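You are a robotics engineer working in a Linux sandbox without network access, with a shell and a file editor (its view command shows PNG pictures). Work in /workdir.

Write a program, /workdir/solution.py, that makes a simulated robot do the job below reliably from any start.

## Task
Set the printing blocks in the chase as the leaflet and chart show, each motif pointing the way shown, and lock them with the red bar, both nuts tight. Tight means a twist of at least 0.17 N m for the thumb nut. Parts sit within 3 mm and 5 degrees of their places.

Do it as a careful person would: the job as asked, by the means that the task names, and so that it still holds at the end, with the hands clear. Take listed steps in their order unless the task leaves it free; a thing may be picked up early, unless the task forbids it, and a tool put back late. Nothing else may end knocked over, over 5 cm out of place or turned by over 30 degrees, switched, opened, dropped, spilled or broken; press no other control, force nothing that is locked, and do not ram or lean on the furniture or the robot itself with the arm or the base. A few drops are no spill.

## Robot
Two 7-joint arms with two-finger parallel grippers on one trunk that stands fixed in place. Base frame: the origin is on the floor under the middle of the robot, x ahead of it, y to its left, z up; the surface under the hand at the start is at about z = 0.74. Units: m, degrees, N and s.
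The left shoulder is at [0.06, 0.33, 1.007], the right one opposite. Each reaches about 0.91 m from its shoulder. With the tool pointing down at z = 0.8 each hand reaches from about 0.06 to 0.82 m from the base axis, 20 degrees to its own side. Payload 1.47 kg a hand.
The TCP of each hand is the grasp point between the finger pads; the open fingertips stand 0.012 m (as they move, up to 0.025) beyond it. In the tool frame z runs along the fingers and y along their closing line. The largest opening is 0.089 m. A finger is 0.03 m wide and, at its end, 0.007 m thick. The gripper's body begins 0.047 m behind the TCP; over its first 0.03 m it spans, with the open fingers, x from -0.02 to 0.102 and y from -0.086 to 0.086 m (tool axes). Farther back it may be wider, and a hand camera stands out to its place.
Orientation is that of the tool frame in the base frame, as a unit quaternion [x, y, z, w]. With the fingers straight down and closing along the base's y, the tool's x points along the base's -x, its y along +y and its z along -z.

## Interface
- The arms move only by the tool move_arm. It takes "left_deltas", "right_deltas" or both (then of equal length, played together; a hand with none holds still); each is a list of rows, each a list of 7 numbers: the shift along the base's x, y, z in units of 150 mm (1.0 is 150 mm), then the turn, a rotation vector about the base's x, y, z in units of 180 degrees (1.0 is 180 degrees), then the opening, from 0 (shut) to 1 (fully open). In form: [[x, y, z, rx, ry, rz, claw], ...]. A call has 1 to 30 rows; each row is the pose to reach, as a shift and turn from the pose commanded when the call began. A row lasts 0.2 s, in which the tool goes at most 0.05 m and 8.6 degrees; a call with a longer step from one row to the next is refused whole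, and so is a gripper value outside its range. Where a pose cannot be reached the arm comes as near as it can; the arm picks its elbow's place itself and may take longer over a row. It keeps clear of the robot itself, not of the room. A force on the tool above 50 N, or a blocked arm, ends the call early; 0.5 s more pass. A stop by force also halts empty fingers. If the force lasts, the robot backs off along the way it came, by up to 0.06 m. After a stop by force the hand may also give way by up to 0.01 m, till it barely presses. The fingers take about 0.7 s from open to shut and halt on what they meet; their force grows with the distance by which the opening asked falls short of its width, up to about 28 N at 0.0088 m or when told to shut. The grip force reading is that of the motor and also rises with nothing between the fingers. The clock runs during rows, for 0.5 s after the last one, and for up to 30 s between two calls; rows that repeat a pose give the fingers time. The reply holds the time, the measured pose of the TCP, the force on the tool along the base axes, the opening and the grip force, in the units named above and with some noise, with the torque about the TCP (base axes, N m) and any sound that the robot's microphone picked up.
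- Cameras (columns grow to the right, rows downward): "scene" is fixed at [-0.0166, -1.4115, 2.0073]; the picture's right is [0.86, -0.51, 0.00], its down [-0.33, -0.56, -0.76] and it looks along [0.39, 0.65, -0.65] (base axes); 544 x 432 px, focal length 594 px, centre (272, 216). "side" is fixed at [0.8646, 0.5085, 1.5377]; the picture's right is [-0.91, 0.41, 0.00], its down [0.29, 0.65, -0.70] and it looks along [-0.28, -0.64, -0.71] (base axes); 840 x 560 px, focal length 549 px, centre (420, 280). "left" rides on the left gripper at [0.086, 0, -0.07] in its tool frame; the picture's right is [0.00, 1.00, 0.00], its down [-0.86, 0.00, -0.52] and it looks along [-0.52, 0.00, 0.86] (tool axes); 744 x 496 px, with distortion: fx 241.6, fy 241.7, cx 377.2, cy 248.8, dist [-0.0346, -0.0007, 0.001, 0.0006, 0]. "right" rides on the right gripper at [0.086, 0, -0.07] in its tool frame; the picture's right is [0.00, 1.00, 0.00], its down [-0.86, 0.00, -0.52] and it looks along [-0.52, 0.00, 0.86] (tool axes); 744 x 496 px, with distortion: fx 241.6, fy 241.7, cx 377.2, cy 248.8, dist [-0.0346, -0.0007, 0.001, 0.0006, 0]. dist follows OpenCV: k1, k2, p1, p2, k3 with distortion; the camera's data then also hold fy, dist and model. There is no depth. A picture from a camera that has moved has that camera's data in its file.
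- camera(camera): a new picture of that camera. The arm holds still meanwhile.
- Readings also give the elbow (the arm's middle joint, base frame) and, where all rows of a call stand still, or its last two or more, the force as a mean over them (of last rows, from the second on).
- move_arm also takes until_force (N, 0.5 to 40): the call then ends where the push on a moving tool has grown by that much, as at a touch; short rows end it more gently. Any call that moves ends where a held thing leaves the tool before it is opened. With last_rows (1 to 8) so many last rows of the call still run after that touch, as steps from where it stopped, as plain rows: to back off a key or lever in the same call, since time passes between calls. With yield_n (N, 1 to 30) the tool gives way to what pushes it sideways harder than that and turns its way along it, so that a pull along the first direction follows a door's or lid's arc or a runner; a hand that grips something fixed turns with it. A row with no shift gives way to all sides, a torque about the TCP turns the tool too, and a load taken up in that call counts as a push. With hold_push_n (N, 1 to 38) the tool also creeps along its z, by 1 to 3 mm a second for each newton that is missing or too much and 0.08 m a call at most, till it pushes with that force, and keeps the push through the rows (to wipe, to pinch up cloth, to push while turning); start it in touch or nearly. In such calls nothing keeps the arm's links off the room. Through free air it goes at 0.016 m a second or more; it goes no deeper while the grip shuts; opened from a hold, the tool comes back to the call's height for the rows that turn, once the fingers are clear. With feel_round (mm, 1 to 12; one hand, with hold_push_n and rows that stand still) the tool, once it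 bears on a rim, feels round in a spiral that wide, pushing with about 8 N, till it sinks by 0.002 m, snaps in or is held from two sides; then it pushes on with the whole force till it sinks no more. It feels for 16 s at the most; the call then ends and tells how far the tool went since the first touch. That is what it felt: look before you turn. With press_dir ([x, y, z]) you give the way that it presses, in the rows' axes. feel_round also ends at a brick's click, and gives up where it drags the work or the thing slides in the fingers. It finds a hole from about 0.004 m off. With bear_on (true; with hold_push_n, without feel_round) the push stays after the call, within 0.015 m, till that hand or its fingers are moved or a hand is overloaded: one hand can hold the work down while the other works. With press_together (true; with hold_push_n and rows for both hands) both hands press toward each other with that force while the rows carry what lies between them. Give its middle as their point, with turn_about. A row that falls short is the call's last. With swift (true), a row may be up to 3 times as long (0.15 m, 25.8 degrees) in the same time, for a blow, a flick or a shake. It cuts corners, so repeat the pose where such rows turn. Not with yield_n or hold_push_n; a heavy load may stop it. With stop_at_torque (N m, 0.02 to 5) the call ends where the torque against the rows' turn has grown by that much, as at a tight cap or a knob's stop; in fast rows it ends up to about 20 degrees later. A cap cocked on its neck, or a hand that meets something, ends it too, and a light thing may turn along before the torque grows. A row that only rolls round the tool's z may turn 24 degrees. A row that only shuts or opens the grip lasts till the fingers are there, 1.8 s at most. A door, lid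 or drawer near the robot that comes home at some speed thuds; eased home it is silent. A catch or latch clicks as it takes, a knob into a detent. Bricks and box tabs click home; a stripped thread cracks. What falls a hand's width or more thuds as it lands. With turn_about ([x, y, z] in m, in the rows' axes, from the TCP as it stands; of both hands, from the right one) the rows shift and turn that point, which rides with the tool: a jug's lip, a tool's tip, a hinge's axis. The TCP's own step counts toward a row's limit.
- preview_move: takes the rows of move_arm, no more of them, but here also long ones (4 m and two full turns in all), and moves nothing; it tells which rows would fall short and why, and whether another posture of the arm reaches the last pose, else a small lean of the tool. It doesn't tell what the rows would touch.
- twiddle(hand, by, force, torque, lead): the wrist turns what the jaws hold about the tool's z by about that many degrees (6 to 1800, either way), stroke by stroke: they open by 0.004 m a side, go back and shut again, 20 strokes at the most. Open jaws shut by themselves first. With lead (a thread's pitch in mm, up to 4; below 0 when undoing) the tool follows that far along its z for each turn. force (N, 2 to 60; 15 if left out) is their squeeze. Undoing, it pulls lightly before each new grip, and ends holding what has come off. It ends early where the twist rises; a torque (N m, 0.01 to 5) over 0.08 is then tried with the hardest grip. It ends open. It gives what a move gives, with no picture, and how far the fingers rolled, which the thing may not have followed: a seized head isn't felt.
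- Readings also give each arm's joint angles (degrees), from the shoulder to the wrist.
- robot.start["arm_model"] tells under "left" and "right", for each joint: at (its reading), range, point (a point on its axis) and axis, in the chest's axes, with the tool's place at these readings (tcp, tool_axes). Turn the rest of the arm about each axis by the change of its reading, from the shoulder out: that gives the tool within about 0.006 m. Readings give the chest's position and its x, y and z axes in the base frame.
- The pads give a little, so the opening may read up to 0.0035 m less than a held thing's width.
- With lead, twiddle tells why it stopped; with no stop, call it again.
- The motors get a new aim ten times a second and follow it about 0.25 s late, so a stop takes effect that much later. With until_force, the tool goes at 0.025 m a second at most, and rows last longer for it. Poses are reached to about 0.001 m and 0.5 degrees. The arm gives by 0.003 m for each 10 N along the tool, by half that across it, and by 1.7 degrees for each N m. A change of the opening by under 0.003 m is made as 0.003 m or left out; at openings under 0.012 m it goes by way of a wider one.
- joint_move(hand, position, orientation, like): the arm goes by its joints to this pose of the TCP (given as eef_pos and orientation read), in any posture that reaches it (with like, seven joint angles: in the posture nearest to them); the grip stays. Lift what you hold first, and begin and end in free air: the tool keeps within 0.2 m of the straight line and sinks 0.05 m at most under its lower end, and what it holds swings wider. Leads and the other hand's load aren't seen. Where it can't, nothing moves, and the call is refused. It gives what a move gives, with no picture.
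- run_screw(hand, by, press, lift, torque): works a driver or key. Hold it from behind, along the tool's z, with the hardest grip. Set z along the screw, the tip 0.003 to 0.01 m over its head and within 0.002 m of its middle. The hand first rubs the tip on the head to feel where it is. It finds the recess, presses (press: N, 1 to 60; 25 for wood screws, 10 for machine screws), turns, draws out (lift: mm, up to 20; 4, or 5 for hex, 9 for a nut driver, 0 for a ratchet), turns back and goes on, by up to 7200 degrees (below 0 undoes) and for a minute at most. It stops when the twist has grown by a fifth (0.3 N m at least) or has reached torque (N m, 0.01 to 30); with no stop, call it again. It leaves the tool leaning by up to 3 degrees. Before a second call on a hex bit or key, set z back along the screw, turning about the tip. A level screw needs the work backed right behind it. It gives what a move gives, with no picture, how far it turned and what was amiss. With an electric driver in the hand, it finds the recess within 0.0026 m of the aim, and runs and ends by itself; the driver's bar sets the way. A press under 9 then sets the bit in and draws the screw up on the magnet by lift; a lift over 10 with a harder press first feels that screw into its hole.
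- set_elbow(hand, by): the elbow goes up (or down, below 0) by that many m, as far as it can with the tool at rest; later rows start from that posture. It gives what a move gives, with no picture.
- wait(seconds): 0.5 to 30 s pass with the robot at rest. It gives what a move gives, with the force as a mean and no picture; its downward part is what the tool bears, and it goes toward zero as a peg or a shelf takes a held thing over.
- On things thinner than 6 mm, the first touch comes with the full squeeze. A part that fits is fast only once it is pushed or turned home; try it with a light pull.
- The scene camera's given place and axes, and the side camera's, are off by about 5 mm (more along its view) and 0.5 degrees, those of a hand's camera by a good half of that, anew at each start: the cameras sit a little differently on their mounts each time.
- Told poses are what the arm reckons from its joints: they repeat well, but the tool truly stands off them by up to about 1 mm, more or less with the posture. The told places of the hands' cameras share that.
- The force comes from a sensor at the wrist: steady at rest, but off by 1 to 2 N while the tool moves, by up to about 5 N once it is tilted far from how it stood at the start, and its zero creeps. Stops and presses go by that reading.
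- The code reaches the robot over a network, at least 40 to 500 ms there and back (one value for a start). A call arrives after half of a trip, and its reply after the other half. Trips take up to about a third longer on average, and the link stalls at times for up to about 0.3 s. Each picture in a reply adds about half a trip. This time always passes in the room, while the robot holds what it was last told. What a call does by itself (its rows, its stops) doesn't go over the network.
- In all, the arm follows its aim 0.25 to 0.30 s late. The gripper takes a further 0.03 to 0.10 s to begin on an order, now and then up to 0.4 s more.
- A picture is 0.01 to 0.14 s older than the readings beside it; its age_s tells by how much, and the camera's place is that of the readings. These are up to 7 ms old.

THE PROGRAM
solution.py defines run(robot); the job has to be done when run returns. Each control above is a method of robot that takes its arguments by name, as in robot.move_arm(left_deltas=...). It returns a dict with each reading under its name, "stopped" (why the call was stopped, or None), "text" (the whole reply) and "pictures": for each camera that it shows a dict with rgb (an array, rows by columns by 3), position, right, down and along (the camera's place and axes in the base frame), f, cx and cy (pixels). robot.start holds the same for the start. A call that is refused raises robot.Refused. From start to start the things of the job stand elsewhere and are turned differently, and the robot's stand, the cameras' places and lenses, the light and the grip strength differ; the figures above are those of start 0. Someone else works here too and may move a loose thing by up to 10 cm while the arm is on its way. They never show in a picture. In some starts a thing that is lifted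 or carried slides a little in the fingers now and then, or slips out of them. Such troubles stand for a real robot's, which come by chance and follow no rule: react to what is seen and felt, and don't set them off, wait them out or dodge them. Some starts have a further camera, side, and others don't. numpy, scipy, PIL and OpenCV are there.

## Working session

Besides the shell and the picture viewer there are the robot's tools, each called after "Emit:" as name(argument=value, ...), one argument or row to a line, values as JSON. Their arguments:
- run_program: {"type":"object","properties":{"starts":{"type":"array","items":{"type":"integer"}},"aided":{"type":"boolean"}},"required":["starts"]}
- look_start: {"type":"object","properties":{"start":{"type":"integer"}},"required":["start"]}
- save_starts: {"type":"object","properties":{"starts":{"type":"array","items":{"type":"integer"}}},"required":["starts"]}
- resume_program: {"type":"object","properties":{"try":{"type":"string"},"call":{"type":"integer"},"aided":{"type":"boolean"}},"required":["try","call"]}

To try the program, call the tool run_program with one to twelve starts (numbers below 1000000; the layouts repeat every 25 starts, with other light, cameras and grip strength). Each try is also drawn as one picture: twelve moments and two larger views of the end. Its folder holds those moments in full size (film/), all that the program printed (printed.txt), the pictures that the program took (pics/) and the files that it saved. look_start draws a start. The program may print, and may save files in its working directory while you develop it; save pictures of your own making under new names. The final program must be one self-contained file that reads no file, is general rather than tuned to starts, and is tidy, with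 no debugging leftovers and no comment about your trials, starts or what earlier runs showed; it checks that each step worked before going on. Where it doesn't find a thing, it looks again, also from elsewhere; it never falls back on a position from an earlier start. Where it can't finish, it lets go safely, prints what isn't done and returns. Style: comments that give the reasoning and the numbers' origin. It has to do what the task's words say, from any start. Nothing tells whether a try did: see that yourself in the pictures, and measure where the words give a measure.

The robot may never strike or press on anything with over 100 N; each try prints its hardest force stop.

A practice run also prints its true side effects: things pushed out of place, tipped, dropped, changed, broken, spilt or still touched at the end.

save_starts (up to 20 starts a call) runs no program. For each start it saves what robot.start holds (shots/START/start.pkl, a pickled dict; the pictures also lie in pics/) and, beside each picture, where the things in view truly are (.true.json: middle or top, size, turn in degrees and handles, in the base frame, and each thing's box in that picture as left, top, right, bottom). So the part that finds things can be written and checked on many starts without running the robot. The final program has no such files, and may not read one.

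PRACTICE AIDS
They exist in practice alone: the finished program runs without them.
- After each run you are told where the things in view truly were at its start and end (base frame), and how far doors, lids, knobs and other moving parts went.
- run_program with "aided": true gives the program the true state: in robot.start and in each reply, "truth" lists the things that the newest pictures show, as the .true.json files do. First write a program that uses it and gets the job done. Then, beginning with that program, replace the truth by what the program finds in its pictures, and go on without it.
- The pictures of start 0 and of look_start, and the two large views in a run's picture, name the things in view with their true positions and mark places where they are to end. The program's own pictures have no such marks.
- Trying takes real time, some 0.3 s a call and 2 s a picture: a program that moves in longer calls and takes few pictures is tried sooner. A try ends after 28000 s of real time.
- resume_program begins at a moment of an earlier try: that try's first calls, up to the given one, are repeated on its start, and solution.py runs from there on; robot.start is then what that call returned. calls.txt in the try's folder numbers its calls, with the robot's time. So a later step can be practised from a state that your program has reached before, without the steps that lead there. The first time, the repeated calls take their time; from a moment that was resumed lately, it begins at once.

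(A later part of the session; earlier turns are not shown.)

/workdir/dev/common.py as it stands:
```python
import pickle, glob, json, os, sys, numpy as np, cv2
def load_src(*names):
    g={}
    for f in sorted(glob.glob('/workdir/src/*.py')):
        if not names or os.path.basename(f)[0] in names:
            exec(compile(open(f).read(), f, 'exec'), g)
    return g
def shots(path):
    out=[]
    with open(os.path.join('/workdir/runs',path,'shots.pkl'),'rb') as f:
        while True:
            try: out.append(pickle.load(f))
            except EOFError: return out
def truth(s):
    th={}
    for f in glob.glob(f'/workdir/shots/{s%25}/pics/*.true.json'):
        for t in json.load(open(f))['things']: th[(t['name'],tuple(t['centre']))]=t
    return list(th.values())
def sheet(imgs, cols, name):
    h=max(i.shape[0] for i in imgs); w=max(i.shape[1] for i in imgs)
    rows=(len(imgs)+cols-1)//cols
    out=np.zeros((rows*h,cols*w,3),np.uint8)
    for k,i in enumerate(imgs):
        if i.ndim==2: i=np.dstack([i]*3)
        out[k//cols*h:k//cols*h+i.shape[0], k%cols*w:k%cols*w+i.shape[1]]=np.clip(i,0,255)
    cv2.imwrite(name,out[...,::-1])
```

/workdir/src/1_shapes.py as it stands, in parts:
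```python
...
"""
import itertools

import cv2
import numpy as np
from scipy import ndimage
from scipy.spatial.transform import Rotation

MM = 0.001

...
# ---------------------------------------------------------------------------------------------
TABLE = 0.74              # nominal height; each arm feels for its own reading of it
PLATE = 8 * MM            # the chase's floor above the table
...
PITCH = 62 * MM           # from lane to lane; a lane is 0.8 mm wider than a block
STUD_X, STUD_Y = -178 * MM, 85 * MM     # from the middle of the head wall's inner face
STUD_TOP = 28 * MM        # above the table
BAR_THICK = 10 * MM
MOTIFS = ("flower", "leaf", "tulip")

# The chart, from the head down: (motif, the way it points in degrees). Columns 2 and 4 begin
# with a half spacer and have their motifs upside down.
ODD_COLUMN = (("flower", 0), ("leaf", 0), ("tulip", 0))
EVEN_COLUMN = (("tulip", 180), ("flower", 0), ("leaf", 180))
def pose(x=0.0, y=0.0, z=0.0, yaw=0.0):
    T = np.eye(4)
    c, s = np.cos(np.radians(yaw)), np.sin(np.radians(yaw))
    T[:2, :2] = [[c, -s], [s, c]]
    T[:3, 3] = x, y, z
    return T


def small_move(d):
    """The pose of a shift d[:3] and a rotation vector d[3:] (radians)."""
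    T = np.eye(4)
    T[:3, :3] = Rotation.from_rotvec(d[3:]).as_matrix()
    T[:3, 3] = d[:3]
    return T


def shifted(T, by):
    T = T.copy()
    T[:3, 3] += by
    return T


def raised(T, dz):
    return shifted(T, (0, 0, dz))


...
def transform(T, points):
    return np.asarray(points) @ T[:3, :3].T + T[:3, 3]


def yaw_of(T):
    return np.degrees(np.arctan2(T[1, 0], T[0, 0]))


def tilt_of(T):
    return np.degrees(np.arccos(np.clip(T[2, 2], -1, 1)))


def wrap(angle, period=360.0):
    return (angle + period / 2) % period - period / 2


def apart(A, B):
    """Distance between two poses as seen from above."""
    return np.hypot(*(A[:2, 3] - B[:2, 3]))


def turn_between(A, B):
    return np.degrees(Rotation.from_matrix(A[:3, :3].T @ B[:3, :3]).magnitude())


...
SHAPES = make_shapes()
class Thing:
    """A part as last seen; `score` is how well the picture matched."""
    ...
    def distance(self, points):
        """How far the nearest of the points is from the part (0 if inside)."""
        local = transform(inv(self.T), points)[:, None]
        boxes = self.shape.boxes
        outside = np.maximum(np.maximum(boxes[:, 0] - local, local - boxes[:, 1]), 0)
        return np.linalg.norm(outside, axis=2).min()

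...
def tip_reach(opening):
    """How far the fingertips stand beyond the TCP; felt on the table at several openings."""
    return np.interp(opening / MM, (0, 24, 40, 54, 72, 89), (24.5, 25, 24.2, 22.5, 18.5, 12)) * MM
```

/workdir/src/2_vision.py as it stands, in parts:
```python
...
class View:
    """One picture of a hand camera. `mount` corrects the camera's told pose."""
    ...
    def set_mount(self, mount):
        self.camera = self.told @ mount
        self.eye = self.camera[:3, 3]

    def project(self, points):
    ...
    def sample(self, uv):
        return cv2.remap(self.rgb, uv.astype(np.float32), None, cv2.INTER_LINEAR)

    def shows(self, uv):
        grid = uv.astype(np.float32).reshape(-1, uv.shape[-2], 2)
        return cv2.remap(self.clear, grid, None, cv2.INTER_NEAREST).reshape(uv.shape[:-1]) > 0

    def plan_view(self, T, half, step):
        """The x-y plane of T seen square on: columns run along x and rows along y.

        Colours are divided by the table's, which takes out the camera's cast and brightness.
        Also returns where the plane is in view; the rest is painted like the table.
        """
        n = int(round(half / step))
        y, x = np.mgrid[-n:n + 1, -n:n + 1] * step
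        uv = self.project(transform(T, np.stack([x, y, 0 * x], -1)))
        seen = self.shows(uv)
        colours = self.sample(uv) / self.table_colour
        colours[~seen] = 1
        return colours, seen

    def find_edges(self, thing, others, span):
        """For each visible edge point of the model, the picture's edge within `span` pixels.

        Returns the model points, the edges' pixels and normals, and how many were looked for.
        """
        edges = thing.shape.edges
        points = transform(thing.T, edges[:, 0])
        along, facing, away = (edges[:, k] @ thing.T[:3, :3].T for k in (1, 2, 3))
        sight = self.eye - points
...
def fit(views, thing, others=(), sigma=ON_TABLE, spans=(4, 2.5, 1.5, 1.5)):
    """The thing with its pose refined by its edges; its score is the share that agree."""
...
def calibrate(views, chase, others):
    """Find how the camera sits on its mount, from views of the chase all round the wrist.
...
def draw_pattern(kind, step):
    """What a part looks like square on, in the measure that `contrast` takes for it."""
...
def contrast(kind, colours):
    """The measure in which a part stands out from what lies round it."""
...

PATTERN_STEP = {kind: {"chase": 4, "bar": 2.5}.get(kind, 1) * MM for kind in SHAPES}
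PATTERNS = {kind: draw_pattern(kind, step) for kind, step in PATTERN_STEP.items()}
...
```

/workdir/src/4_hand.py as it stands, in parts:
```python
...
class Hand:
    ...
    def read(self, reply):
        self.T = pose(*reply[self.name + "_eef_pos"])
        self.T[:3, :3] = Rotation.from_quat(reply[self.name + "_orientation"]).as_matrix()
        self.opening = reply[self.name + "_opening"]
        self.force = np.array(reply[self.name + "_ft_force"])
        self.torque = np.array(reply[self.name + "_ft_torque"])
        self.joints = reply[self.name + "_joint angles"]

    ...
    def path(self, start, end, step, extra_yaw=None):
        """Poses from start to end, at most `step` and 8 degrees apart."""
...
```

View /workdir/pics/a.png

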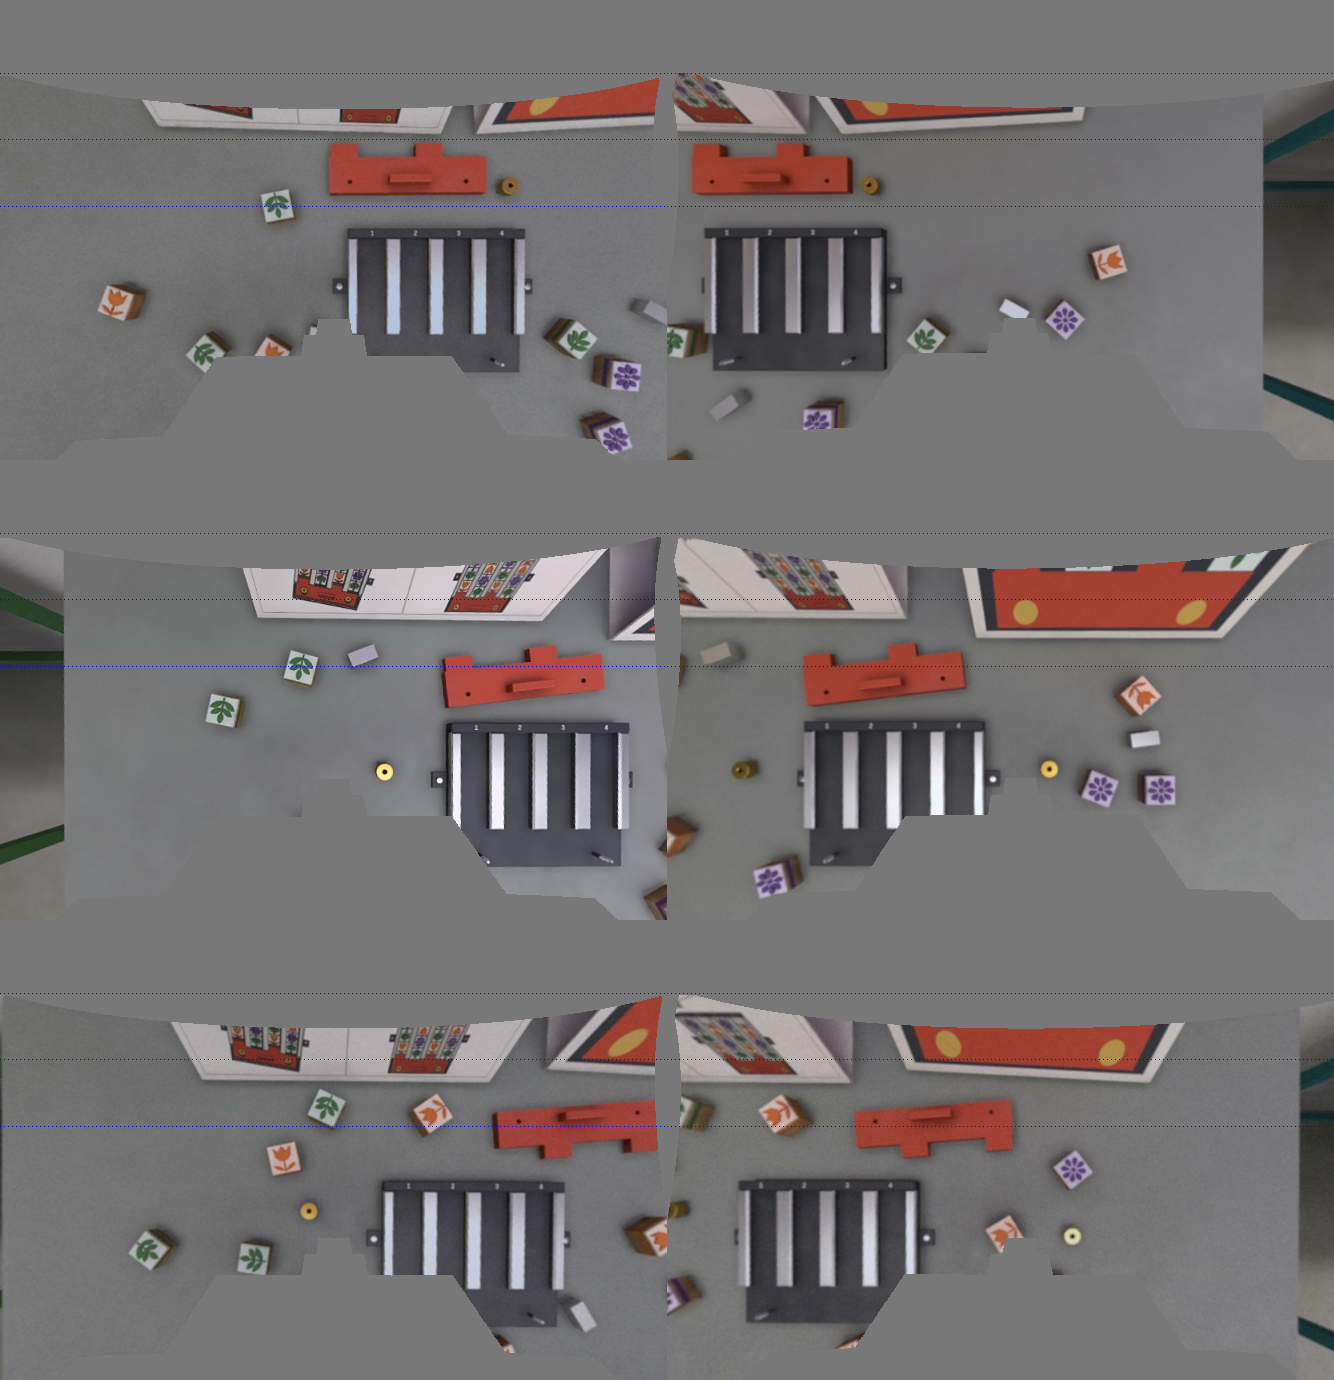

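```bash
cd /workdir && python - <<'EOF'
s=open('src/2_vision.py').read()
i=s.index('PATTERN_STEP =')
s=s[:i]+'''PATTERN_STEP = {kind: {"chase": 4, "bar": 2.5}.get(kind, 1.5) * MM for kind in SHAPES}
PATTERNS = {kind: draw_pattern(kind, step) for kind, step in PATTERN_STEP.items()}


def matches(views, guess, radius, turn=180, least=0.4):
    """What looks like the guessed part within `radius` and `turn` of it, the best match first.

    The views are merged on the plane of the part's top, so whatever is higher or lower blurs.
    """
    kind, shape = guess.kind, guess.shape
    pattern, step = PATTERNS[kind], PATTERN_STEP[kind]
    margin = int(np.ceil(radius / step))
    size = np.array(pattern.shape[::-1]) + 2 * margin
    total, weights = 0, 1e-9
    for view in views:
        colours, weight = view.plan_view(guess.T @ pose(z=shape.top), np.hypot(*size) / 2 * step, step)
        total, weights = total + weight * contrast(kind, colours), weights + weight
    picture = (total / weights).astype(np.float32)
    # A faint chequer matches nothing, and keeps mere shadows and grain from scoring high.
    chequer = np.float32(0.1) * (np.indices(size[::-1]).sum(0) % 2).astype(np.float32)
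    turn = min(turn, shape.symmetry / 2)
    found = []
    for yaw in np.linspace(-turn, turn, 2 * int(turn / 5) + 1):
        R = pose(yaw=yaw)[:2, :2]
        warp = np.column_stack([R, (len(picture) - 1) / 2 - R @ (size - 1) / 2])
        turned = cv2.warpAffine(picture, warp, tuple(map(int, size)),
                                flags=cv2.INTER_LINEAR | cv2.WARP_INVERSE_MAP)
        scores = cv2.matchTemplate(turned + chequer, pattern, cv2.TM_CCOEFF_NORMED)
        peaks = (scores > least) & (scores == cv2.dilate(scores, np.ones((15, 15))))
        for row, column in np.argwhere(peaks):
            shift = pose((column - margin) * step, (row - margin) * step)
            found.append(Thing(kind, guess.T @ pose(yaw=yaw) @ shift, scores[row, column]))
    return best_apart(found)


def best_apart(things):
    """The things by falling score, without those that lie on a better one."""
    kept = []
    for thing in sorted(things, key=lambda thing: -thing.score):
        if all(apart(thing.T, better.T) > 20 * MM for better in kept):
            kept.append(thing)
    return kept
'''
old=s[s.index('    def plan_view'):s.index('    def find_edges')]
new='''    def plan_view(self, T, half, step):
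        """The x-y plane of T seen square on: columns run along x and rows along y.

        Colours are divided by the table's, which takes out the camera's cast and brightness.
        Also returns a weight for each point: 0 out of view, and highest close to the camera.
        """
        n = int(round(half / step))
        y, x = np.mgrid[-n:n + 1, -n:n + 1] * step
        points = transform(T, np.stack([x, y, 0 * x], -1))
        uv = self.project(points)
        weight = self.shows(uv) / ((points - self.eye) ** 2).sum(-1) ** 2
        return self.sample(uv) / self.table_colour, weight

'''
s=s.replace(old,new)
open('src/2_vision.py','w').write(s)
EOF
cat > dev/t3.py <<'EOF'
import sys,time; sys.path.insert(0,'/workdir/dev')
from common import *
globals().update(load_src('1','2'))
np.set_printoptions(precision=2,suppress=True,linewidth=200)
KIND={'flower block':'flower','leaf block':'leaf','tulip block':'tulip','half spacer':'spacer','locking bar':'bar','thumb nut':'nut'}
for s in map(int,sys.argv[1:]):
    S=shots(f'007_start{s}'); views=[]
    for h in (0,1):
        V=[View(x['pic'],x['tool'],x['opening'],np.eye(4),x['table']) for x in S[8*h:8*h+8]]
        c=matches(V[:4],Thing('chase',pose(.7,-.1,TABLE)),.25,24)[0]
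        mount,ch=calibrate(V[4:],c,[])
        for v in V: v.set_mount(mount)
        views+=V[:4]
    print('start',s,'chase',c.score)
    tr=truth(s)
    for kind in ('flower','leaf','tulip','spacer','nut','bar'):
        t=time.time()
        M=matches(views,Thing(kind,pose(.58,-.1,TABLE)),.62)
        print(kind,len(M),'%.1fs'%(time.time()-t))
        for m in M[:{'spacer':12,'bar':2,'nut':4}.get(kind,5)]:
            f=fit(views,m,[ch])
            near=min(tr,key=lambda t:np.hypot(*(np.array(t['centre'][:2])-f.T[:2,3])))
            d=np.array(near['centre'][:2])-f.T[:2,3]
            print('   %.2f %.2f'%(m.score,f.score),f.T[:2,3],*( (KIND[near['name']],d*1000,'%.1f'%wrap(yaw_of(f.T)-near['yaw']-90,f.shape.symmetry)) if np.hypot(*d)<.025 else ()))
EOF
python dev/t3.py 6 16
```

```text
start 6 chase 0.67443097
flower 34 1.9s
   0.90 0.94 [ 0.47 -0.3 ] flower [-0.61  0.01] -0.4
   0.89 0.86 [ 0.63 -0.44] flower [-0.63  0.09] -0.7
   0.88 0.94 [ 0.49 -0.09] flower [-1.09 -1.06] -0.5
   0.88 0.93 [ 0.55 -0.31] flower [0.01 0.45] -0.6
   0.58 0.94 [ 0.61 -0.25] leaf [-0.24  0.15] -0.1
leaf 168 2.9s
   0.94 0.91 [0.6  0.11] leaf [-1.02  0.3 ] -0.1
   0.94 0.95 [ 0.61 -0.25] leaf [-0.19  0.3 ] -0.0
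   0.92 0.89 [0.59 0.28] leaf [-1.08 -0.32] -0.3
   0.91 0.88 [0.79 0.18] leaf [-0.51  0.75] 0.1
   0.65 0.11 [ 0.82 -0.15]
tulip 127 2.5s
   0.93 0.98 [ 0.71 -0.51] tulip [-0.66 -0.02] -0.0
   0.93 0.87 [0.66 0.41] tulip [-0.93  0.12] 0.1
   0.92 0.86 [0.58 0.19] tulip [-1.33  0.43] 0.1
   0.91 0.99 [ 0.51 -0.49] tulip [-0.3  -0.88] 0.1
   0.59 0.13 [ 0.82 -0.15]
spacer 39 1.8s
   0.68 0.95 [ 0.64 -0.37] spacer [-0.38 -0.11] 0.1
   0.68 0.87 [0.5  0.05] spacer [-0.25 -0.32] -0.4
   0.57 0.41 [ 0.82 -0.01]
   0.55 0.51 [ 0.73 -0.11]
   0.54 0.53 [ 0.63 -0.05]
   0.54 0.50 [0.73 0.01]
   0.54 0.48 [ 0.73 -0.05]
   0.53 0.64 [ 0.63 -0.11]
   0.53 0.56 [0.63 0.01]
   0.51 0.28 [0.9  0.08]
   0.48 0.46 [ 0.7  -0.11]
   0.46 0.38 [0.65 0.01]
nut 11 1.2s
   0.87 0.92 [0.42 0.13] nut [-0.55 -0.72] -0.2
   0.87 0.86 [ 0.83 -0.16]
   0.63 0.37 [ 0.52 -0.5 ] tulip [-8.51  7.42] -0.5
   0.58 0.37 [ 0.72 -0.52] tulip [-3.71 12.96] 0.5
bar 26 0.9s
   0.94 1.00 [ 0.83 -0.01] bar [19.67  0.1 ] 0.4
   0.78 0.60 [ 0.85 -0.01] bar [-0.21 -0.09] -179.6
start 16 chase 0.8447316
flower 34 1.9s
   0.89 0.80 [ 0.62 -0.57] flower [-0.07 -0.35] -0.2
   0.87 0.96 [ 0.44 -0.4 ] flower [0.18 0.35] 0.1
   0.87 0.88 [ 0.62 -0.49] flower [0.14 0.19] 0.3
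   0.86 0.88 [ 0.49 -0.03] flower [-0.02  0.46] -0.1
   0.59 0.91 [ 0.38 -0.13] leaf [-0.39  0.1 ] 0.2
leaf 186 2.9s
   0.94 0.92 [ 0.38 -0.13] leaf [-0.56  0.04] 0.2
   0.94 0.95 [0.79 0.14] leaf [-0.36 -0.2 ] 0.5
   0.92 0.86 [ 0.42 -0.58] leaf [-1.05 -0.46] -0.4
   0.92 0.90 [0.73 0.25] leaf [-0.51  0.19] 0.5
   0.71 0.02 [ 0.38 -0.88]
tulip 130 2.4s
   0.93 0.88 [0.55 0.13] tulip [-0.31 -0.06] 0.3
   0.92 0.91 [0.35 0.13] tulip [-0.15  1.  ] -0.2
   0.91 0.94 [ 0.75 -0.55] tulip [-0.1   0.14] -0.8
   0.89 0.96 [ 0.53 -0.42] tulip [ 0.16 -0.33] 0.3
   0.55 0.52 [ 0.37 -0.14] leaf [10.43  7.56] 0.5
spacer 41 1.8s
   0.72 0.69 [0.81 0.05] spacer [-0.4  0.4] -0.1
   0.67 0.78 [ 0.69 -0.56] spacer [-0.27 -0.29] -1.3
   0.54 0.19 [0.69 0.61]
   0.54 0.20 [0.8 0.5]
   0.53 0.51 [ 0.68 -0.14]
   0.53 0.50 [ 0.68 -0.26]
   0.52 0.57 [ 0.58 -0.14]
   0.52 0.47 [ 0.68 -0.2 ]
   0.51 0.45 [ 0.58 -0.26]
   0.51 0.46 [ 0.58 -0.2 ]
   0.51 0.28 [ 0.87 -0.62]
   0.50 0.22 [ 0.88 -0.32]
nut 9 1.2s
   0.92 0.85 [0.64 0.02] nut [-0.13  0.33] 0.3
   0.91 0.87 [ 0.65 -0.42]
   0.62 0.39 [ 0.74 -0.56] tulip [ 4.5  11.81] 0.5
   0.58 0.31 [ 0.87 -0.62]
bar 32 0.8s
   0.94 0.96 [ 0.77 -0.18] bar [19.9   2.43] -0.3
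   0.78 0.56 [ 0.79 -0.18] bar [-0.05  0.04] 179.7
```

```bash
cd /workdir && cat >> src/2_vision.py <<'EOF'


def find_boards(views, beyond):
    """Points (x, y) of the foot of the leaflet and of the chart, which stand past x = `beyond`.

    Nothing else on the table is white over a width of 80 mm.
    """
    half, step = 0.7, 4 * MM
    feet = [(np.inf, 0.0)]
    for view in views:
        colours, weight = view.plan_view(pose(beyond + half, 0, TABLE), half, step)
        white = ndimage.binary_opening((colours.min(-1) > 1.25) & (weight > 0), np.ones((20, 1)))
        feet += [(beyond + white[row].argmax() * step, row * step - half)
                 for row in np.flatnonzero(white.any(1))]
    return np.array(feet)
EOF
cat > dev/t4.py <<'EOF'
import sys,time; sys.path.insert(0,'/workdir/dev')
from common import *
globals().update(load_src('1','2'))
np.set_printoptions(precision=3,suppress=True,linewidth=220)
def prof(F): 
    return ' '.join('%3.0f'%(1000*min(F[abs(F[:,1]-y)<.025,0].min(initial=9),.999)) for y in np.arange(.6,-.81,-.07))
for s in (6,15,16,18):
    S=shots(f'007_start{s}')
    V=[View(x['pic'],x['tool'],x['opening'],np.eye(4),x['table']) for x in S[:4]+S[8:12]]
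    print(s,prof(find_boards(V,.75)))
out={}
for s in range(25):
    d=pickle.load(open(f'shots/{s}/start.pkl','rb'))
    V=[]
    for n in ('scene','side','left','right'):
        if n not in d['pictures']: continue
        p=d['pictures'][n]
        if n in('left','right'):
            T=pose(*d[n+'_eef_pos']); T[:3,:3]=Rotation.from_quat(d[n+'_orientation']).as_matrix()
            v=View(p,T,.0888,np.eye(4))
        else:
            v=View(p,pose(50,0,0),.0888,np.eye(4)); v.clear[:]=1
        c,w=v.plan_view(pose(.55,-.1,TABLE),.4,.01); v.table_colour=np.median(c[w>0],axis=0)*v.table_colour
        V.append(v)
    c=max((m for v in V for m in matches([v],Thing('chase',pose(.7,-.1,TABLE)),.3,24)),key=lambda m:m.score)
    F=find_boards(V[:1],c.T[0,3]+.05)
    out[s]=(c.T,F)
    print(s,'%.2f'%c.score,c.T[:2,3],round(yaw_of(c.T)),prof(F))
pickle.dump(out,open('dev/layouts.pkl','wb'))
EOF
python dev/t4.py
```

```text
6 999 999 999 934 922 922 918 918 914 914 918 918 918 922 926 930 999 999 999 999 999
15 999 999 999 999 906 878 878 874 874 874 874 874 999 999 999 999 999 999 999 999 999
16 999 999 999 999 999 894 874 874 874 874 870 870 874 846 846 846 846 846 846 999 999
18 999 999 999 954 874 870 870 870 870 870 870 914 886 882 878 874 874 874 999 999 999
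0 0.83 [ 0.7   -0.204] 0 750 750 999 999 966 878 866 862 862 858 858 858 882 878 874 866 862 862 999 999 999
1 0.83 [ 0.692 -0.108] 0 999 958 934 850 850 850 854 858 862 870 858 858 858 858 862 862 999 999 999 999 999
2 0.78 [0.7   0.112] 0 999 999 850 850 850 850 850 854 854 902 958 999 999 999 999 999 999 999 999 999 999
3 0.74 [ 0.68  -0.008] 0 999 999 999 878 874 874 874 874 874 878 870 870 870 866 866 999 999 999 999 999 999
4 0.83 [ 0.688 -0.204] 0 999 999 999 994 994 874 874 874 874 874 874 874 870 870 870 874 878 882 999 999 999
5 0.76 [0.692 0.012] 0 999 999 999 894 894 890 890 890 890 894 882 882 886 886 890 890 999 999 999 999 999
6 0.73 [ 0.744 -0.032] 0 999 999 999 922 922 918 918 914 914 914 914 914 918 922 926 930 999 999 999 999 999
7 0.83 [ 0.692 -0.204] 0 999 999 999 999 999 886 886 886 882 882 882 882 878 878 878 878 878 878 999 999 999
8 0.79 [0.692 0.004] 0 974 922 918 878 878 878 878 878 878 878 878 878 882 882 886 999 999 999 999 999 999
9 0.82 [ 0.696 -0.108] 0 999 999 998 998 882 882 882 882 878 878 878 874 874 874 874 874 874 999 999 999 999
10 0.84 [0.692 0.   ] 0 999 986 986 886 882 878 878 874 874 999 870 870 874 878 882 886 999 999 999 999 999
11 0.75 [ 0.696 -0.112] 0 999 999 999 999 870 870 866 866 862 862 862 942 999 986 986 866 866 994 994 999 999
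12 0.82 [ 0.696 -0.104] 0 999 994 994 882 878 874 866 862 858 858 882 878 878 874 874 874 999 999 999 999 999
13 0.81 [0.704 0.   ] 0 999 990 894 890 890 890 890 886 886 874 874 874 874 874 878 999 999 999 999 999 999
14 0.82 [0.708 0.004] 0 946 894 890 850 850 854 854 858 862 999 999 999 999 999 999 999 999 999 999 999 999
15 0.78 [ 0.708 -0.144] 0 999 999 982 962 910 854 854 854 854 850 850 850 999 999 999 999 999 999 999 999 999
16 0.76 [ 0.684 -0.208] 0 734 734 746 746 958 794 770 770 858 858 858 858 999 830 830 830 830 830 830 999 999
17 0.75 [ 0.696 -0.004] 0 999 999 999 854 854 854 858 858 858 862 858 854 850 850 850 999 999 999 999 999 999
18 0.88 [ 0.692 -0.1  ] 0 999 999 994 958 874 850 850 854 854 854 854 999 874 870 866 862 862 862 999 999 999
19 0.84 [ 0.692 -0.204] 0 742 999 999 999 999 890 890 886 882 882 882 882 882 882 882 882 882 882 999 999 999
20 0.82 [ 0.688 -0.1  ] 0 999 999 974 970 862 862 858 854 854 854 854 862 866 866 866 870 999 999 999 999 999
21 0.67 [ 0.696 -0.148] 0 999 999 999 974 958 946 850 850 850 850 854 854 854 854 854 854 854 999 999 999 999
22 0.84 [ 0.692 -0.1  ] 0 999 999 966 874 874 874 874 874 878 878 999 866 866 866 870 870 870 999 999 999 999
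23 0.79 [ 0.692 -0.096] 0 999 999 999 999 878 878 874 874 874 870 870 910 862 862 858 858 858 858 999 999 999
24 0.75 [ 0.697 -0.164] -6 999 999 999 999 999 823 823 823 823 823 823 855 939 999 999 999 999 999 999 999 999
```

```bash
cd /workdir && python -c "
import pickle
d=pickle.load(open('shots/0/start.pkl','rb'))
for h in ('left','right'): print(h,d['arm_model'][h]['range'],d['arm_model'][h]['point'][:2],d['arm_model'][h]['axis'][0])
"; grep -v shot runs/007_start6/printed.txt | cut -c1-130; grep -n -i "joints allow" -r runs/00[456]*/printed.txt | head -3
```

```text
left [[-175.0, 175.0], [-116.0, 118.0], [-175.0, 175.0], [-3.0, 181.0], [-175.0, 175.0], [-95.0, 178.0], [-175.0, 175.0]] [[0.06, 0.33, 0.0], [0.06, 0.33, 0.0]] [0.0, 0.0, -1.0]
right [[-175.0, 175.0], [-116.0, 118.0], [-175.0, 175.0], [-3.0, 181.0], [-175.0, 175.0], [-95.0, 178.0], [-175.0, 175.0]] [[0.06, -0.33, 0.0], [0.06, -0.33, 0.0]] [0.0, 0.0, 1.0]
   . 4.8 l [381.2 459.3 995. ] h-23.0 o0.0 [-0.1 -0.1 -0.1] [-50 -28  24 136  12  70 -56] 
   . 7.4 l [ 299.8  549.8 1000.4] h40.1 o0.0 [ 0.  -0.3 -0.1] [-68 -32  21 139  12  72 -14] 
   . 12.3 r [ 339.3 -435.5  999.6] h22.6 o0.0 [-0.1  0.8  0. ] [ 20 -43 -32 142 -22  77 -22] 
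   . 14.9 r [ 299.8 -550.4  999.8] h-39.9 o0.0 [-0.1  0.   0.2] [  0 -37 -34 138 -20  75  17] 
   . 17.1 l [419.5 420.1 940.6] h-0.0 o0.0 [-0.4  0.3  0. ] [-39 -36  24 159  36  35 -43] 
   . 20.0 l [640.6 380.1 939.5] h-0.0 o0.0 [-0.5  0.1  0. ] [-44  11  40 120 -10  26   2] 
   . 23.4 l [640.1  99.7 940.1] h-0.0 o0.0 [-0.7  0.   0.1] [-11  21  39 107 -38  39  50] 
   . 26.3 l [419.9 100.  939.6] h-0.0 o0.0 [-0.5  0.   0.3] [ -2 -23  40 148   0  30  38] 
   . 30.6 l [580.5  49.9 869.9] h106.8 o0.0 [-0.1 -0.1 -0.1] [ -5  36  43  93 -27  61 152] 
   . 34.8 l [579.5  50.  870.2] h16.7 o0.0 [-0.2 -0.2 -0.1] [-16  44  59  93 -41  67  69] 
   . 38.8 l [580.   50.4 870. ] h-73.6 o0.0 [-0.1 -0.2  0. ] [-21  53  71  92 -52  74 -15] 
   . 42.7 l [580.2  49.7 869.7] h-163.1 o0.0 [-0.3 -0.2  0. ] [ -24   63   80   90  -63   81 -101] 
   . 48.0 l [407.8 357.3 992.3] h-38.3 o0.0 [-0.5 -0.3 -0.1] [-111   52  125  133  -40   85   -6] 
   . 51.0 l [ 300.3  550.6 1000.4] h40.2 o0.0 [-0.3 -0.3  0.1] [-150   57  129  135  -40   89   37] 
   . 53.3 r [ 419.8 -420.1  940.3] h-0.2 o0.0 [-0.2 -0.3 -0.5] [ 16 -39 -35 160 -27  32   3] 
   . 56.1 r [ 640.7 -379.5  939.9] h-0.2 o0.0 [ 0.2 -0.5 -0.2] [ 38  12 -44 120  22  28 -21] 
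   . 60.0 r [ 639.9 -100.4  939.8] h-0.1 o0.0 [-0.5 -0.5 -0.4] [ 64  22 -43 109   9  32  19] 
   . 63.1 r [ 420.  -101.5  940.5] h0.2 o0.0 [ 0.4 -0.4 -0.2] [ 83 -24 -43 145 -50  44  74] 
   . 68.5 r [572.8 -53.3 873.2] h155.8 o0.0 [ 0.2 -0.1 -0.3] [ 156  -57 -104   92  -56   78  -96] 
   . 69.8 r [580.3 -50.1 869.3] h163.4 o0.0 [0.1 0.  0. ] [ 157  -59 -104   91  -58   78 -103] 
   . 74.7 r [579.5 -48.8 870.1] h73.3 o0.0 [ 0.3  0.4 -0.1] [ 161  -49 -115   92  -47   70  -18] 
   . 78.6 r [580.1 -49.9 870.5] h-16.7 o0.0 [ 0.4 -0.1  0.2] [ 167  -42 -126   92  -36   65   67] 
   . 82.6 r [580.3 -49.9 869.5] h-106.9 o0.0 [0.1 0.  0. ] [ 168  -41 -127   93  -36   64  157] 
   . 88.0 r [ 299.3 -550.3 1000. ] h-39.9 o0.0 [-0.5  0.  -0.2] [ 108   33 -155  139   14   72  -16] 
```

```bash
cd /workdir && git init -q 2>/dev/null; mv src/4_hand.py src/3_hand.py && python - <<'EOF'
s=open('src/1_shapes.py').read()
s=s.replace('''import itertools

import cv2
import numpy as np
from scipy import ndimage
''','''import itertools
from collections import namedtuple

import cv2
import numpy as np
from scipy import ndimage
from scipy.spatial import Delaunay
''')
s=s.replace("TABLE = 0.74              # nominal height; each arm feels for its own reading of it","TABLE = 0.74              # as the task gives it")
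s=s.replace('''MOTIFS = ("flower", "leaf", "tulip")
''','''MOTIFS = ("flower", "leaf", "tulip")
KIT = {"flower": 4, "leaf": 4, "tulip": 4, "spacer": 2, "bar": 1, "nut": 2}
''')
s=s.replace("STUD_TOP = 28 * MM        # above the table\n","NUT_TRAVEL = 5.6 * MM     # a nut slips over the stud's plain tip and stops this far over the bar\n")
open('src/1_shapes.py','w').write(s)
EOF
cat > src/3_hand.py <<'EOF'


# ---------------------------------------------------------------------------------------------
# Moving
# ---------------------------------------------------------------------------------------------
FULL_OPENING = 0.0888
CRUISE = TABLE + 0.09       # a held part then hangs 20 mm over the filled chase
HOVER = 45 * MM             # from here the camera has the part in the middle of its picture


class Mishap(Exception):
    """A step didn't come out as planned; the job goes on after a new look."""


def tool_pose(position, heading, lean=0.0):
    """The tool pointing down, its camera toward `heading` and its fingers leaning that way."""
    T = pose(*position)
    T[:3, :3] = Rotation.from_euler("ZYX", (heading, -lean, 180), degrees=True).as_matrix()
    return T


def path(start, end, step, yaw=None):
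    """Poses from start to end, at most `step` and 8 degrees apart, turning round z by `yaw`."""
    yaw = wrap(yaw_of(end) - yaw_of(start)) if yaw is None else yaw
    rest = Rotation.from_matrix((pose(yaw=yaw) @ start)[:3, :3].T @ end[:3, :3]).as_rotvec()
    shift = end[:3, 3] - start[:3, 3]
    turn = np.hypot(yaw, np.degrees(np.linalg.norm(rest)))
    count = int(max(np.linalg.norm(shift) / step, turn / 8)) + 1
    poses = []
    for t in np.arange(1, count + 1) / count:
        T = pose(yaw=t * yaw) @ start @ small_move((0, 0, 0, *(t * rest)))
        T[:3, 3] = start[:3, 3] + t * shift
        poses.append(T)
    return poses


class Hand:
    """One arm: its readings, its camera and its moves, given as poses of the tool."""

    def __init__(self, robot, name):
        self.robot, self.name = robot, name
        self.side = 1 if name == "left" else -1
        model = robot.start["arm_model"][name]
        self.shoulder = np.add(robot.start["chest position"], model["point"][0])
        self.mount = np.eye(4)
        self.table_colour = None
        self.parked = False
        self.read(robot.start)
        self.aim = self.T               # the commanded pose, from which rows are counted
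        self.asked = self.opening

    def read(self, reply):
        self.T = pose(*reply[self.name + "_eef_pos"])
        self.T[:3, :3] = Rotation.from_quat(reply[self.name + "_orientation"]).as_matrix()
        self.opening = reply[self.name + "_opening"]
        self.joints = reply[self.name + "_joint angles"]

    def command(self, control, **arguments):
        """Use a control that moves the tool by itself."""
        reply = control(hand=self.name, **arguments)
        self.read(reply)
        self.aim = self.T
        return reply

    def bearing(self, T):
        return np.degrees(np.arctan2(T[1, 3] - self.shoulder[1], T[0, 3] - self.shoulder[0]))

    def wrist_roll(self, T):
        """The last joint's angle, counted like a yaw: 0 with the camera away from the shoulder."""
        return wrap(yaw_of(T) - self.bearing(T))

    def strain(self, T):
        """0 for an easy pose, about 1 at a limit of the arm and infinite beyond it.

        By the arm model the wrist's centre lies 0.247 m behind the TCP and 0.076 m beside the
        tool's axis, and at most 0.649 m from the shoulder. The last joint turns 175 degrees
        each way, of which the elbow's swing can take 40.
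        """
        wrist = T[:3, 3] - 0.247 * T[:3, 2] - self.shoulder
        along = wrist @ T[:3, 2]
        stretch = np.hypot(along, np.sqrt(wrist @ wrist - along ** 2) - 0.076)
        roll = abs(self.wrist_roll(T))
        if not 0.17 < stretch < 0.637 or roll > 135 or wrist[0] < 0.12:
            return np.inf
        return (roll / 135) ** 4 + max(stretch - 0.61, 0.25 - stretch, 0) / 0.03

    def drawn_in(self, T, radius=0.6):
        """The pose, moved toward the shoulder till it is no farther off than `radius`."""
        out = (T[:3, 3] - self.shoulder) * (1, 1, 0)
        return shifted(T, out * min(radius / np.linalg.norm(out) - 1, 0))

    def play(self, poses, **options):
        """Go through the poses. Returns why the arm stopped early, or None."""
        for first in range(0, len(poses), 20):          # 20 rows turn by under 180 degrees
            start, part = self.aim, poses[first:first + 20]
            rows = np.array([[*(T[:3, 3] - start[:3, 3]) / 0.15,
                              *Rotation.from_matrix(T[:3, :3] @ start[:3, :3].T).as_rotvec() / np.pi,
                              min(self.asked / FULL_OPENING, 1.0)] for T in part])
            reply = self.robot.move_arm(**{self.name + "_deltas": rows.tolist()}, **options)
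            self.read(reply)
            end = part[-1]
            error = self.T[:3, 3] - end[:3, 3]
            if reply["stopped"] or np.linalg.norm(error) > 6 * MM or turn_between(end, self.T) > 3:
                self.aim = self.T
                return reply["stopped"] or "the arm fell short"
            # Joint friction leaves the tool about 0.5 mm off its aim at random. Going a little
            # by the reading takes out the error that a stop has put into the reckoned aim.
            turn = Rotation.from_matrix(end[:3, :3].T @ self.T[:3, :3]).as_rotvec()
            self.aim = shifted(end @ small_move((0, 0, 0, *(0.3 * turn))), 0.3 * error)
        return None

    def follow(self, poses):
        """Go through poses in free air, where any stop is a mishap."""
        stopped = self.play(poses + poses[-1:])
        if stopped:
            raise Mishap(stopped)

    def move(self, target):
        self.follow(path(self.aim, target, 0.02))

    def feel(self, target, force, step=2.5 * MM):
        """Creep to the target or to a touch. The arm is 0.25 s late and gives 0.3 mm for each
        newton, so rows of 2.5 mm end about 10 N over the force asked for."""
        return self.play(path(self.aim, target, step), until_force=force)

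    def travel(self, target):
        """Go to the target at a safe height.

        Turns are made near the robot, away from the leaflet and the limit of reach, and the
        way round that the last joint allows.
        """
        up, over = (raised(T, max(CRUISE - T[2, 3], 0)) for T in (self.aim, target))
        a, b = (up, over) if turn_between(up, over) < 15 else map(self.drawn_in, (up, over))
        yaw = wrap(yaw_of(b) - yaw_of(a))
        roll = self.side * self.joints[6] + yaw - (self.bearing(b) - self.bearing(self.aim))
        yaw -= 360 * round((roll - self.wrist_roll(b)) / 360)
        self.parked = False
        self.follow(path(self.aim, up, 0.02) + path(up, a, 0.04) + path(a, b, 0.04, yaw)
                    + path(b, over, 0.04) + path(over, target, 0.02))

    def unwind(self):
        """Bring the elbow back over the arm; it creeps round as the moves add up."""
        if abs(self.joints[2]) > 80:
            self.travel(self.drawn_in(raised(self.aim, TABLE + 0.2 - self.aim[2, 3])))
            T = self.aim
            like = [-self.side * self.bearing(T), 0, 0, 110, 0, 70, self.side * self.wrist_roll(T)]
            self.command(self.robot.joint_move, position=T[:3, 3].tolist(), like=list(map(float, like)),
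                         orientation=Rotation.from_matrix(T[:3, :3]).as_quat().tolist())

    def park(self):
        if not self.parked:
            self.travel(tool_pose((0.3, 0.55 * self.side, TABLE + 0.26), 40 * self.side))
            self.unwind()
            self.parked = True

    def set_opening(self, opening):
        self.asked = opening
        self.play([self.aim])

    def look(self):
        picture = self.robot.camera(camera=self.name)["pictures"][self.name]
        view = View(picture, self.T, self.opening, self.mount, self.table_colour)
        self.table_colour = view.table_colour
        return view
EOF
cat > src/4_plan.py <<'EOF'


# ---------------------------------------------------------------------------------------------
# Planning
# ---------------------------------------------------------------------------------------------
Place = namedtuple("Place", "name kind T")              # T in the chase's frame
Grip = namedtuple("Grip", "T width cost")               # T: the tool in the part's frame
Move = namedtuple("Move", "cost hand grip part drop")   # drop: where the part is to be let go

FINGER_GAP = 4 * MM         # between each open finger and the part


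def leaflet():
    """The places, in the leaflet's order. Blocks are 40 mm long and spacers 20 mm."""
    lanes = {column: (2.5 - column) * PITCH for column in (1, 2, 3, 4)}
    places = [Place(f"the spacer of column {column}", "spacer", pose(-10 * MM, lanes[column], PLATE))
              for column in (2, 4)]
    for column, y in lanes.items():
        first, motifs = (20 * MM, ODD_COLUMN) if column % 2 else (40 * MM, EVEN_COLUMN)
        places += [Place(f"the {motif} of column {column}", motif, pose(-first - 40 * MM * row, y, PLATE, yaw))
                   for row, (motif, yaw) in enumerate(motifs)]
    places.append(Place("the bar", "bar", pose(STUD_X, 0, PLATE)))
    places += [Place(f"the {name} nut", "nut", pose(STUD_X, y, PLATE + BAR_THICK))
               for name, y in (("left", STUD_Y), ("right", -STUD_Y))]
    return places


def make_grips(kind):
    """The ways to hold a part from above. Leaning about the closing line adds reach."""
    # Each style: turns, width, height of the fingertips (mm), largest lean, cost.
    if kind in MOTIFS:      # tips at 10.7 mm stay 2.7 mm over the rails; at 4 mm they hold better
        styles = [((0, 90, 180, 270), 40, 10.7, 16, 0.3), ((0, 90, 180, 270), 40, 4, 37, 0)]
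    elif kind == "spacer":  # it stands too little over the rails to be held above them
        styles = [((90, 270), 20, 3, 37, 0), ((0, 180), 40, 3, 37, 0)]
    elif kind == "bar":     # by the ends or the sides of its handle
        styles = [((0, 180), 60, 11.5, 37, 0.5), ((90, 270), 12, 11.5, 16, 0)]
    else:
        styles = [(range(0, 360, 20), 25, 3, 37, 0)]
    grips = []
    for turns, width, height, most, cost in styles:
        for turn, lean in itertools.product(turns, (0, 4, 8, 12, 16, 20, 25, 30, 34, 37)):
            if lean <= most:
                # A leaning finger, 30 mm wide, holds with its lower corner: bring that to the part.
                tips = pose(min(0.35 * lean, 9) * MM, 0, (height + 15 * np.sin(np.radians(lean))) * MM)
                T = pose(yaw=turn) @ tips @ tool_pose((0, 0, 0), 0, lean) @ pose(z=-tip_reach(width * MM))
                grips.append(Grip(T, width * MM, cost + lean / 10))
    return grips


GRIPS = {kind: make_grips(kind) for kind in KIT}


def finger_points(opening):
    """Points on the fingers in the tool's frame: 7 mm thick, and 13 mm from 18 mm up."""
    return np.array([(x, side * (opening / 2 / MM + out), tip_reach(opening) / MM - up)
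                     for out, up in ((0, 0), (7, 0), (7.5, 9), (13, 18), (13, 30))
                     for side in (-1, 1) for x in range(-15, 16, 3)]) * MM


# Corners of the camera and of the finger links, in the tool's frame.
BODY_POINTS = np.array([(x, side * y, z) for side in (-1, 1) for x, y, z in
                        ((105, 25, -47), (115, 25, -80), (20, 86, -47), (-20, 86, -47))]) * MM


class Table:
    """What is known of the table, and the choice of the next move."""

    def __init__(self, hands, chase, boards):
        self.hands, self.chase, self.boards = hands, chase, boards
        self.loose, self.placed = [], []
        self.area = None            # the hull of where the kit lay at first: table for certain

    def others(self, part=None):
        return [thing for thing in (self.chase, *self.placed, *self.loose) if thing is not part]

    def room(self, points, part=None):
        """The least distance from the points to the boards or to any thing but `part`.

        The boards lean back by about 28 degrees, of which 22 are counted on.
        """
        middle = points.mean(0)
        room = min([thing.distance(points) for thing in self.others(part)
                    if thing.kind in ("chase", "bar") or np.hypot(*(thing.T - pose(*middle))[:2, 3]) < 0.16])
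        foremost = points[:, 0] - 0.4 * (points[:, 2] - TABLE)
        near = self.boards[self.boards[:, 0] < foremost.max() + room + 5 * MM]
        beside = abs(points[:, 1, None] - near[:, 1]) < 15 * MM
        return min(room, (near[:, 0] - 5 * MM - foremost[:, None])[beside].min(initial=np.inf))

    def pose_cost(self, hand, tool, opening, part=None):
        """The cost of bringing the fingers to a pose; infinite if they don't get there."""
        cost = hand.strain(tool)
        if cost < np.inf:
            room = self.room(transform(tool, np.vstack([finger_points(opening), BODY_POINTS])), part)
            cost += max(4 - room / MM, 0) if room > 1.2 * MM else np.inf
        return cost

    def grip_cost(self, hand, grip, T, part):
        return self.pose_cost(hand, T @ grip.T, grip.width + 2 * FINGER_GAP, part)

    def holds(self, part):
        """The ways to pick a part up where it lies."""
        ways = [Move(grip.cost + self.grip_cost(hand, grip, part.T, part) + 0.3 * hand.parked, hand, grip, part, None)
                for hand in self.hands for grip in GRIPS[part.kind]]
        return [way for way in ways if way.cost < np.inf]

    def deliveries(self, place):
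        """The ways to hold a part so that it can be put in at its place.

        A block goes into its lane 6 mm short and slides home in the fingers. If there is to be
        a finger in front of it, or the arm is too short, it goes in farther back and is pushed.
        """
        goal = self.chase.T @ place.T
        drops = {"bar": [(0, 0)], "nut": [(0, 0)]}.get(place.kind, [(6, 0), (17, 2), (45, 2.5)])
        turns = range(0, 360, max(SHAPES[place.kind].symmetry, 60))
        ways = []
        for hand, grip in itertools.product(self.hands, GRIPS[place.kind]):
            options = [(extra + self.grip_cost(hand, grip, drop, None), drop)
                       for back, extra in drops for turn in turns
                       for drop in [shifted(goal, -back * MM * self.chase.T[:3, 0]) @ pose(yaw=turn)]]
            cost, drop = min(options, key=lambda option: option[0])
            if cost < np.inf:
                ways.append(Move(cost, hand, grip, None, drop))
        return ways

    def free_spots(self, part, near):
        """Poses on the table with room for the part and for fingers, the nearest first."""
        grid = [pose(x, y, TABLE) for x in np.arange(0.3, 0.75, 0.025) for y in np.arange(-0.6, 0.6, 0.025)]
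        outline = part.shape.edges[::3, 0]
        for spot in sorted(grid, key=lambda spot: sum(apart(spot, T) for T in near)):
            if self.area.find_simplex(spot[:2, 3]) >= 0 and self.room(spot[None, :3, 3], part) > 55 * MM:
                for yaw in range(0, min(part.shape.symmetry, 360), 30):
                    points = transform(spot @ pose(yaw=yaw), outline)
                    if self.room(points, part) > 25 * MM and (self.area.find_simplex(points[:, :2]) >= 0).all():
                        yield spot @ pose(yaw=yaw)

    def by_way_of_table(self, part, deliveries):
        """The best move of a part to a spot from where it can go to its place, or None."""
        holds, best = self.holds(part), None
        turns = [pose(yaw=turn) for turn in range(0, 360, max(part.shape.symmetry, 60))]
        spots = self.free_spots(part, (part.T, self.chase.T @ pose(STUD_X))) if holds else ()
        for count, spot in enumerate(spots):
            if best and best.cost < 2 + count / 50:     # grow less choosy as the spots get farther
                break
            then = min(way.cost + way.grip.cost + way.hand.strain(spot @ turn @ way.grip.T)
                       for way in deliveries for turn in turns[:4])
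            for way, turn in itertools.product(holds if then < np.inf else (), turns):
                cost = then + way.cost + way.hand.strain(spot @ turn @ way.grip.T)
                if cost < (best.cost if best else np.inf):
                    best = way._replace(cost=cost, drop=spot @ turn)
        return best

    def next_move(self, place):
        """The next move toward filling the place, and whether it ends at the place."""
        parts = [part for part in self.loose if part.kind == place.kind]
        deliveries = self.deliveries(place)
        # The columns are set from left to right, so the parts on the left are used up first.
        direct = [way._replace(cost=way.cost + hold.cost - 2 * part.T[1, 3], part=part)
                  for part in parts for hold in self.holds(part)
                  for way in deliveries if way.hand is hold.hand and way.grip is hold.grip]
        if direct:
            return min(direct, key=lambda move: move.cost), True
        if deliveries:
            # A part that is hemmed in is freed by moving a neighbour away.
            neighbours = [thing for thing in self.loose if thing not in parts
                          and any(apart(thing.T, part.T) < 0.08 for part in parts)]
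            for group, then in ((parts, deliveries), (neighbours, None)):
                moves = [self.by_way_of_table(part, then or self.holds(part)) for part in group]
                if any(moves):
                    return min(filter(None, moves), key=lambda move: move.cost), False
        raise Mishap(f"no way to bring a {place.kind} there")
EOF
cat > dev/t5.py <<'EOF'
import sys,time; sys.path.insert(0,'/workdir/dev')
from common import *
globals().update(load_src('1','2','3','4'))
np.set_printoptions(precision=2,suppress=True,linewidth=200)
KIND={'flower block':'flower','leaf block':'leaf','tulip block':'tulip','half spacer':'spacer','locking bar':'bar','thumb nut':'nut'}
L=pickle.load(open('/workdir/dev/layouts.pkl','rb'))
class R: pass
for s in map(int,sys.argv[1:]):
    r=R(); r.start=pickle.load(open(f'/workdir/shots/{s}/start.pkl','rb'))
    hands=[Hand(r,n) for n in('left','right')]
    T,F=L[s]; ch=Thing('chase',pose(round(T[0,3]/.05)*.05,round(T[1,3]/.05)*.05,TABLE))
    F=F[(F[:,0]>.8)]; F[:,0]+=np.round(T[0,3]/.05)*.05-T[0,3]
    tb=Table(hands,ch,F)
    for t in truth(s):
        k=KIND[t['name']]; P=pose(*t['centre'][:2],TABLE,t['yaw']+90)
        if k=='bar': P=P@pose(-.02)
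        tb.loose.append(Thing(k,P))
    tb.area=Delaunay([t.T[:2,3] for t in tb.loose]+[transform(ch.T,c)[:2] for c in [(x,y,0) for x in(-.2,0) for y in(-.13,.13)]])
    out=[]; t0=time.time()
    for pl in leaflet()[:-1]:
        for k in range(4):
            try: m,final=tb.next_move(pl)
            except Mishap as e: out.append('!!FAIL '+pl.name); break
            tool=m.part.T@m.grip.T; lean=180-tilt_of(tool)
            back=apart(m.drop,ch.T@pl.T)*1000
            out.append(f"{m.part.kind[:2]}{m.hand.name[0].upper()}{'' if lean<1 else '/%.0f'%lean}"+('' if final else '>(%.2f,%.2f)'%tuple(m.drop[:2,3]))+('p' if final and back>10 else '')+(' c%.0f'%m.cost if m.cost>5.5 else ''))
            for h in hands: h.parked=h is not m.hand
            if final:
                tb.loose.remove(m.part); m.part.T=ch.T@pl.T; tb.placed.append(m.part); break
            m.part.T=m.drop
    print(s,'%.0fs'%(time.time()-t0),', '.join(out),flush=True)
EOF
python dev/t5.py 0 1 2 3 4 5 6 & python dev/t5.py 7 8 9 10 11 12 ; wait
```

```text
0 7s spR/4p, spL/8>(0.63,0.03), spRp, flR, leR, tuR, tuR, flR, leR, flR/8, leR/16, tuR, tuR, flL/34p c7, leR/16p, baR/8, nuL
7 8s spRp, spRp, flR, leR, tuR, tuR, flR, leR, flR, leR/8, tuR, tuL/30>(0.63,0.05), tuR, flR, leR/8, baR/12, nuL
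1 7s spLp, spRp, flL/4, leL, tuL, tuR, flR, leL, flR, leL/12, tuR, tuL/20p, flR/8, leL/8, baR/16>(0.60,-0.32), baR, nuL
8 7s spLp, spRp, flL, leL, tuL, tuL, flL, leL, flR, leL, tuL, tuR, flR/16, leL/8, baL/20, nuL
2 5s spLp, spRp, flL, leLp, tuL, tuL, flL, leL, flR/12, leR/16p, tuR, tuR, flR/8, leL/12, baL/16, nuL
9 5s spRp, spRp, flL/4, leL, tuL, tuL/8, flR, leR, flR, leR, tuR, tuR/16>(0.73,-0.30), tuR, flR, leR, baR/20, nuR
3 5s spLp, spRp, flL, leL, tuL, tuL, flL, leL, flR, leL/12, tuR/8p, tuR/12p, flR, leR, baR/16, nuL
10 5s spLp, spRp, flL/4, leL, tuL, tuL, flL, leL, flR, leL/8p, tuL, tuL/12, flR, leR/16p, baR/12, nuL
4 5s spRp, spRp, flR, leR, tuR, tuR, flR, leR, flR, leR, tuL/12p, tuL/20>(0.68,0.00), tuR, flR/8, leR/4p, baR/16>(0.60,0.05), baR, nuL
11 5s spR/4p, spRp, flL/4, leL, tuR, tuL/8, flL, leR, flR, leL/16, tuL, tuR/8, flR, leL/20p, baR/12, nuL
5 6s spRp, spL/16>(0.43,0.15), spRp, flL, leL, tuL, tuL, flL, leL, flR, leL, tuR, tuR, flR/16, leR/16, baR/25, nuL/4
12 5s spRp, spRp, flL/4, leL, tuL, tuL/8, flL, leL, flR, leR, tuR, tuR, flR, leL/4p, baR/8, nuL
6 4s spRp, spRp, flL/8, leL, tuL, tuLp, flR, leL, flR/4, leR, tuR, tuR, flR, leL/16, !!FAIL the bar, nuL
```

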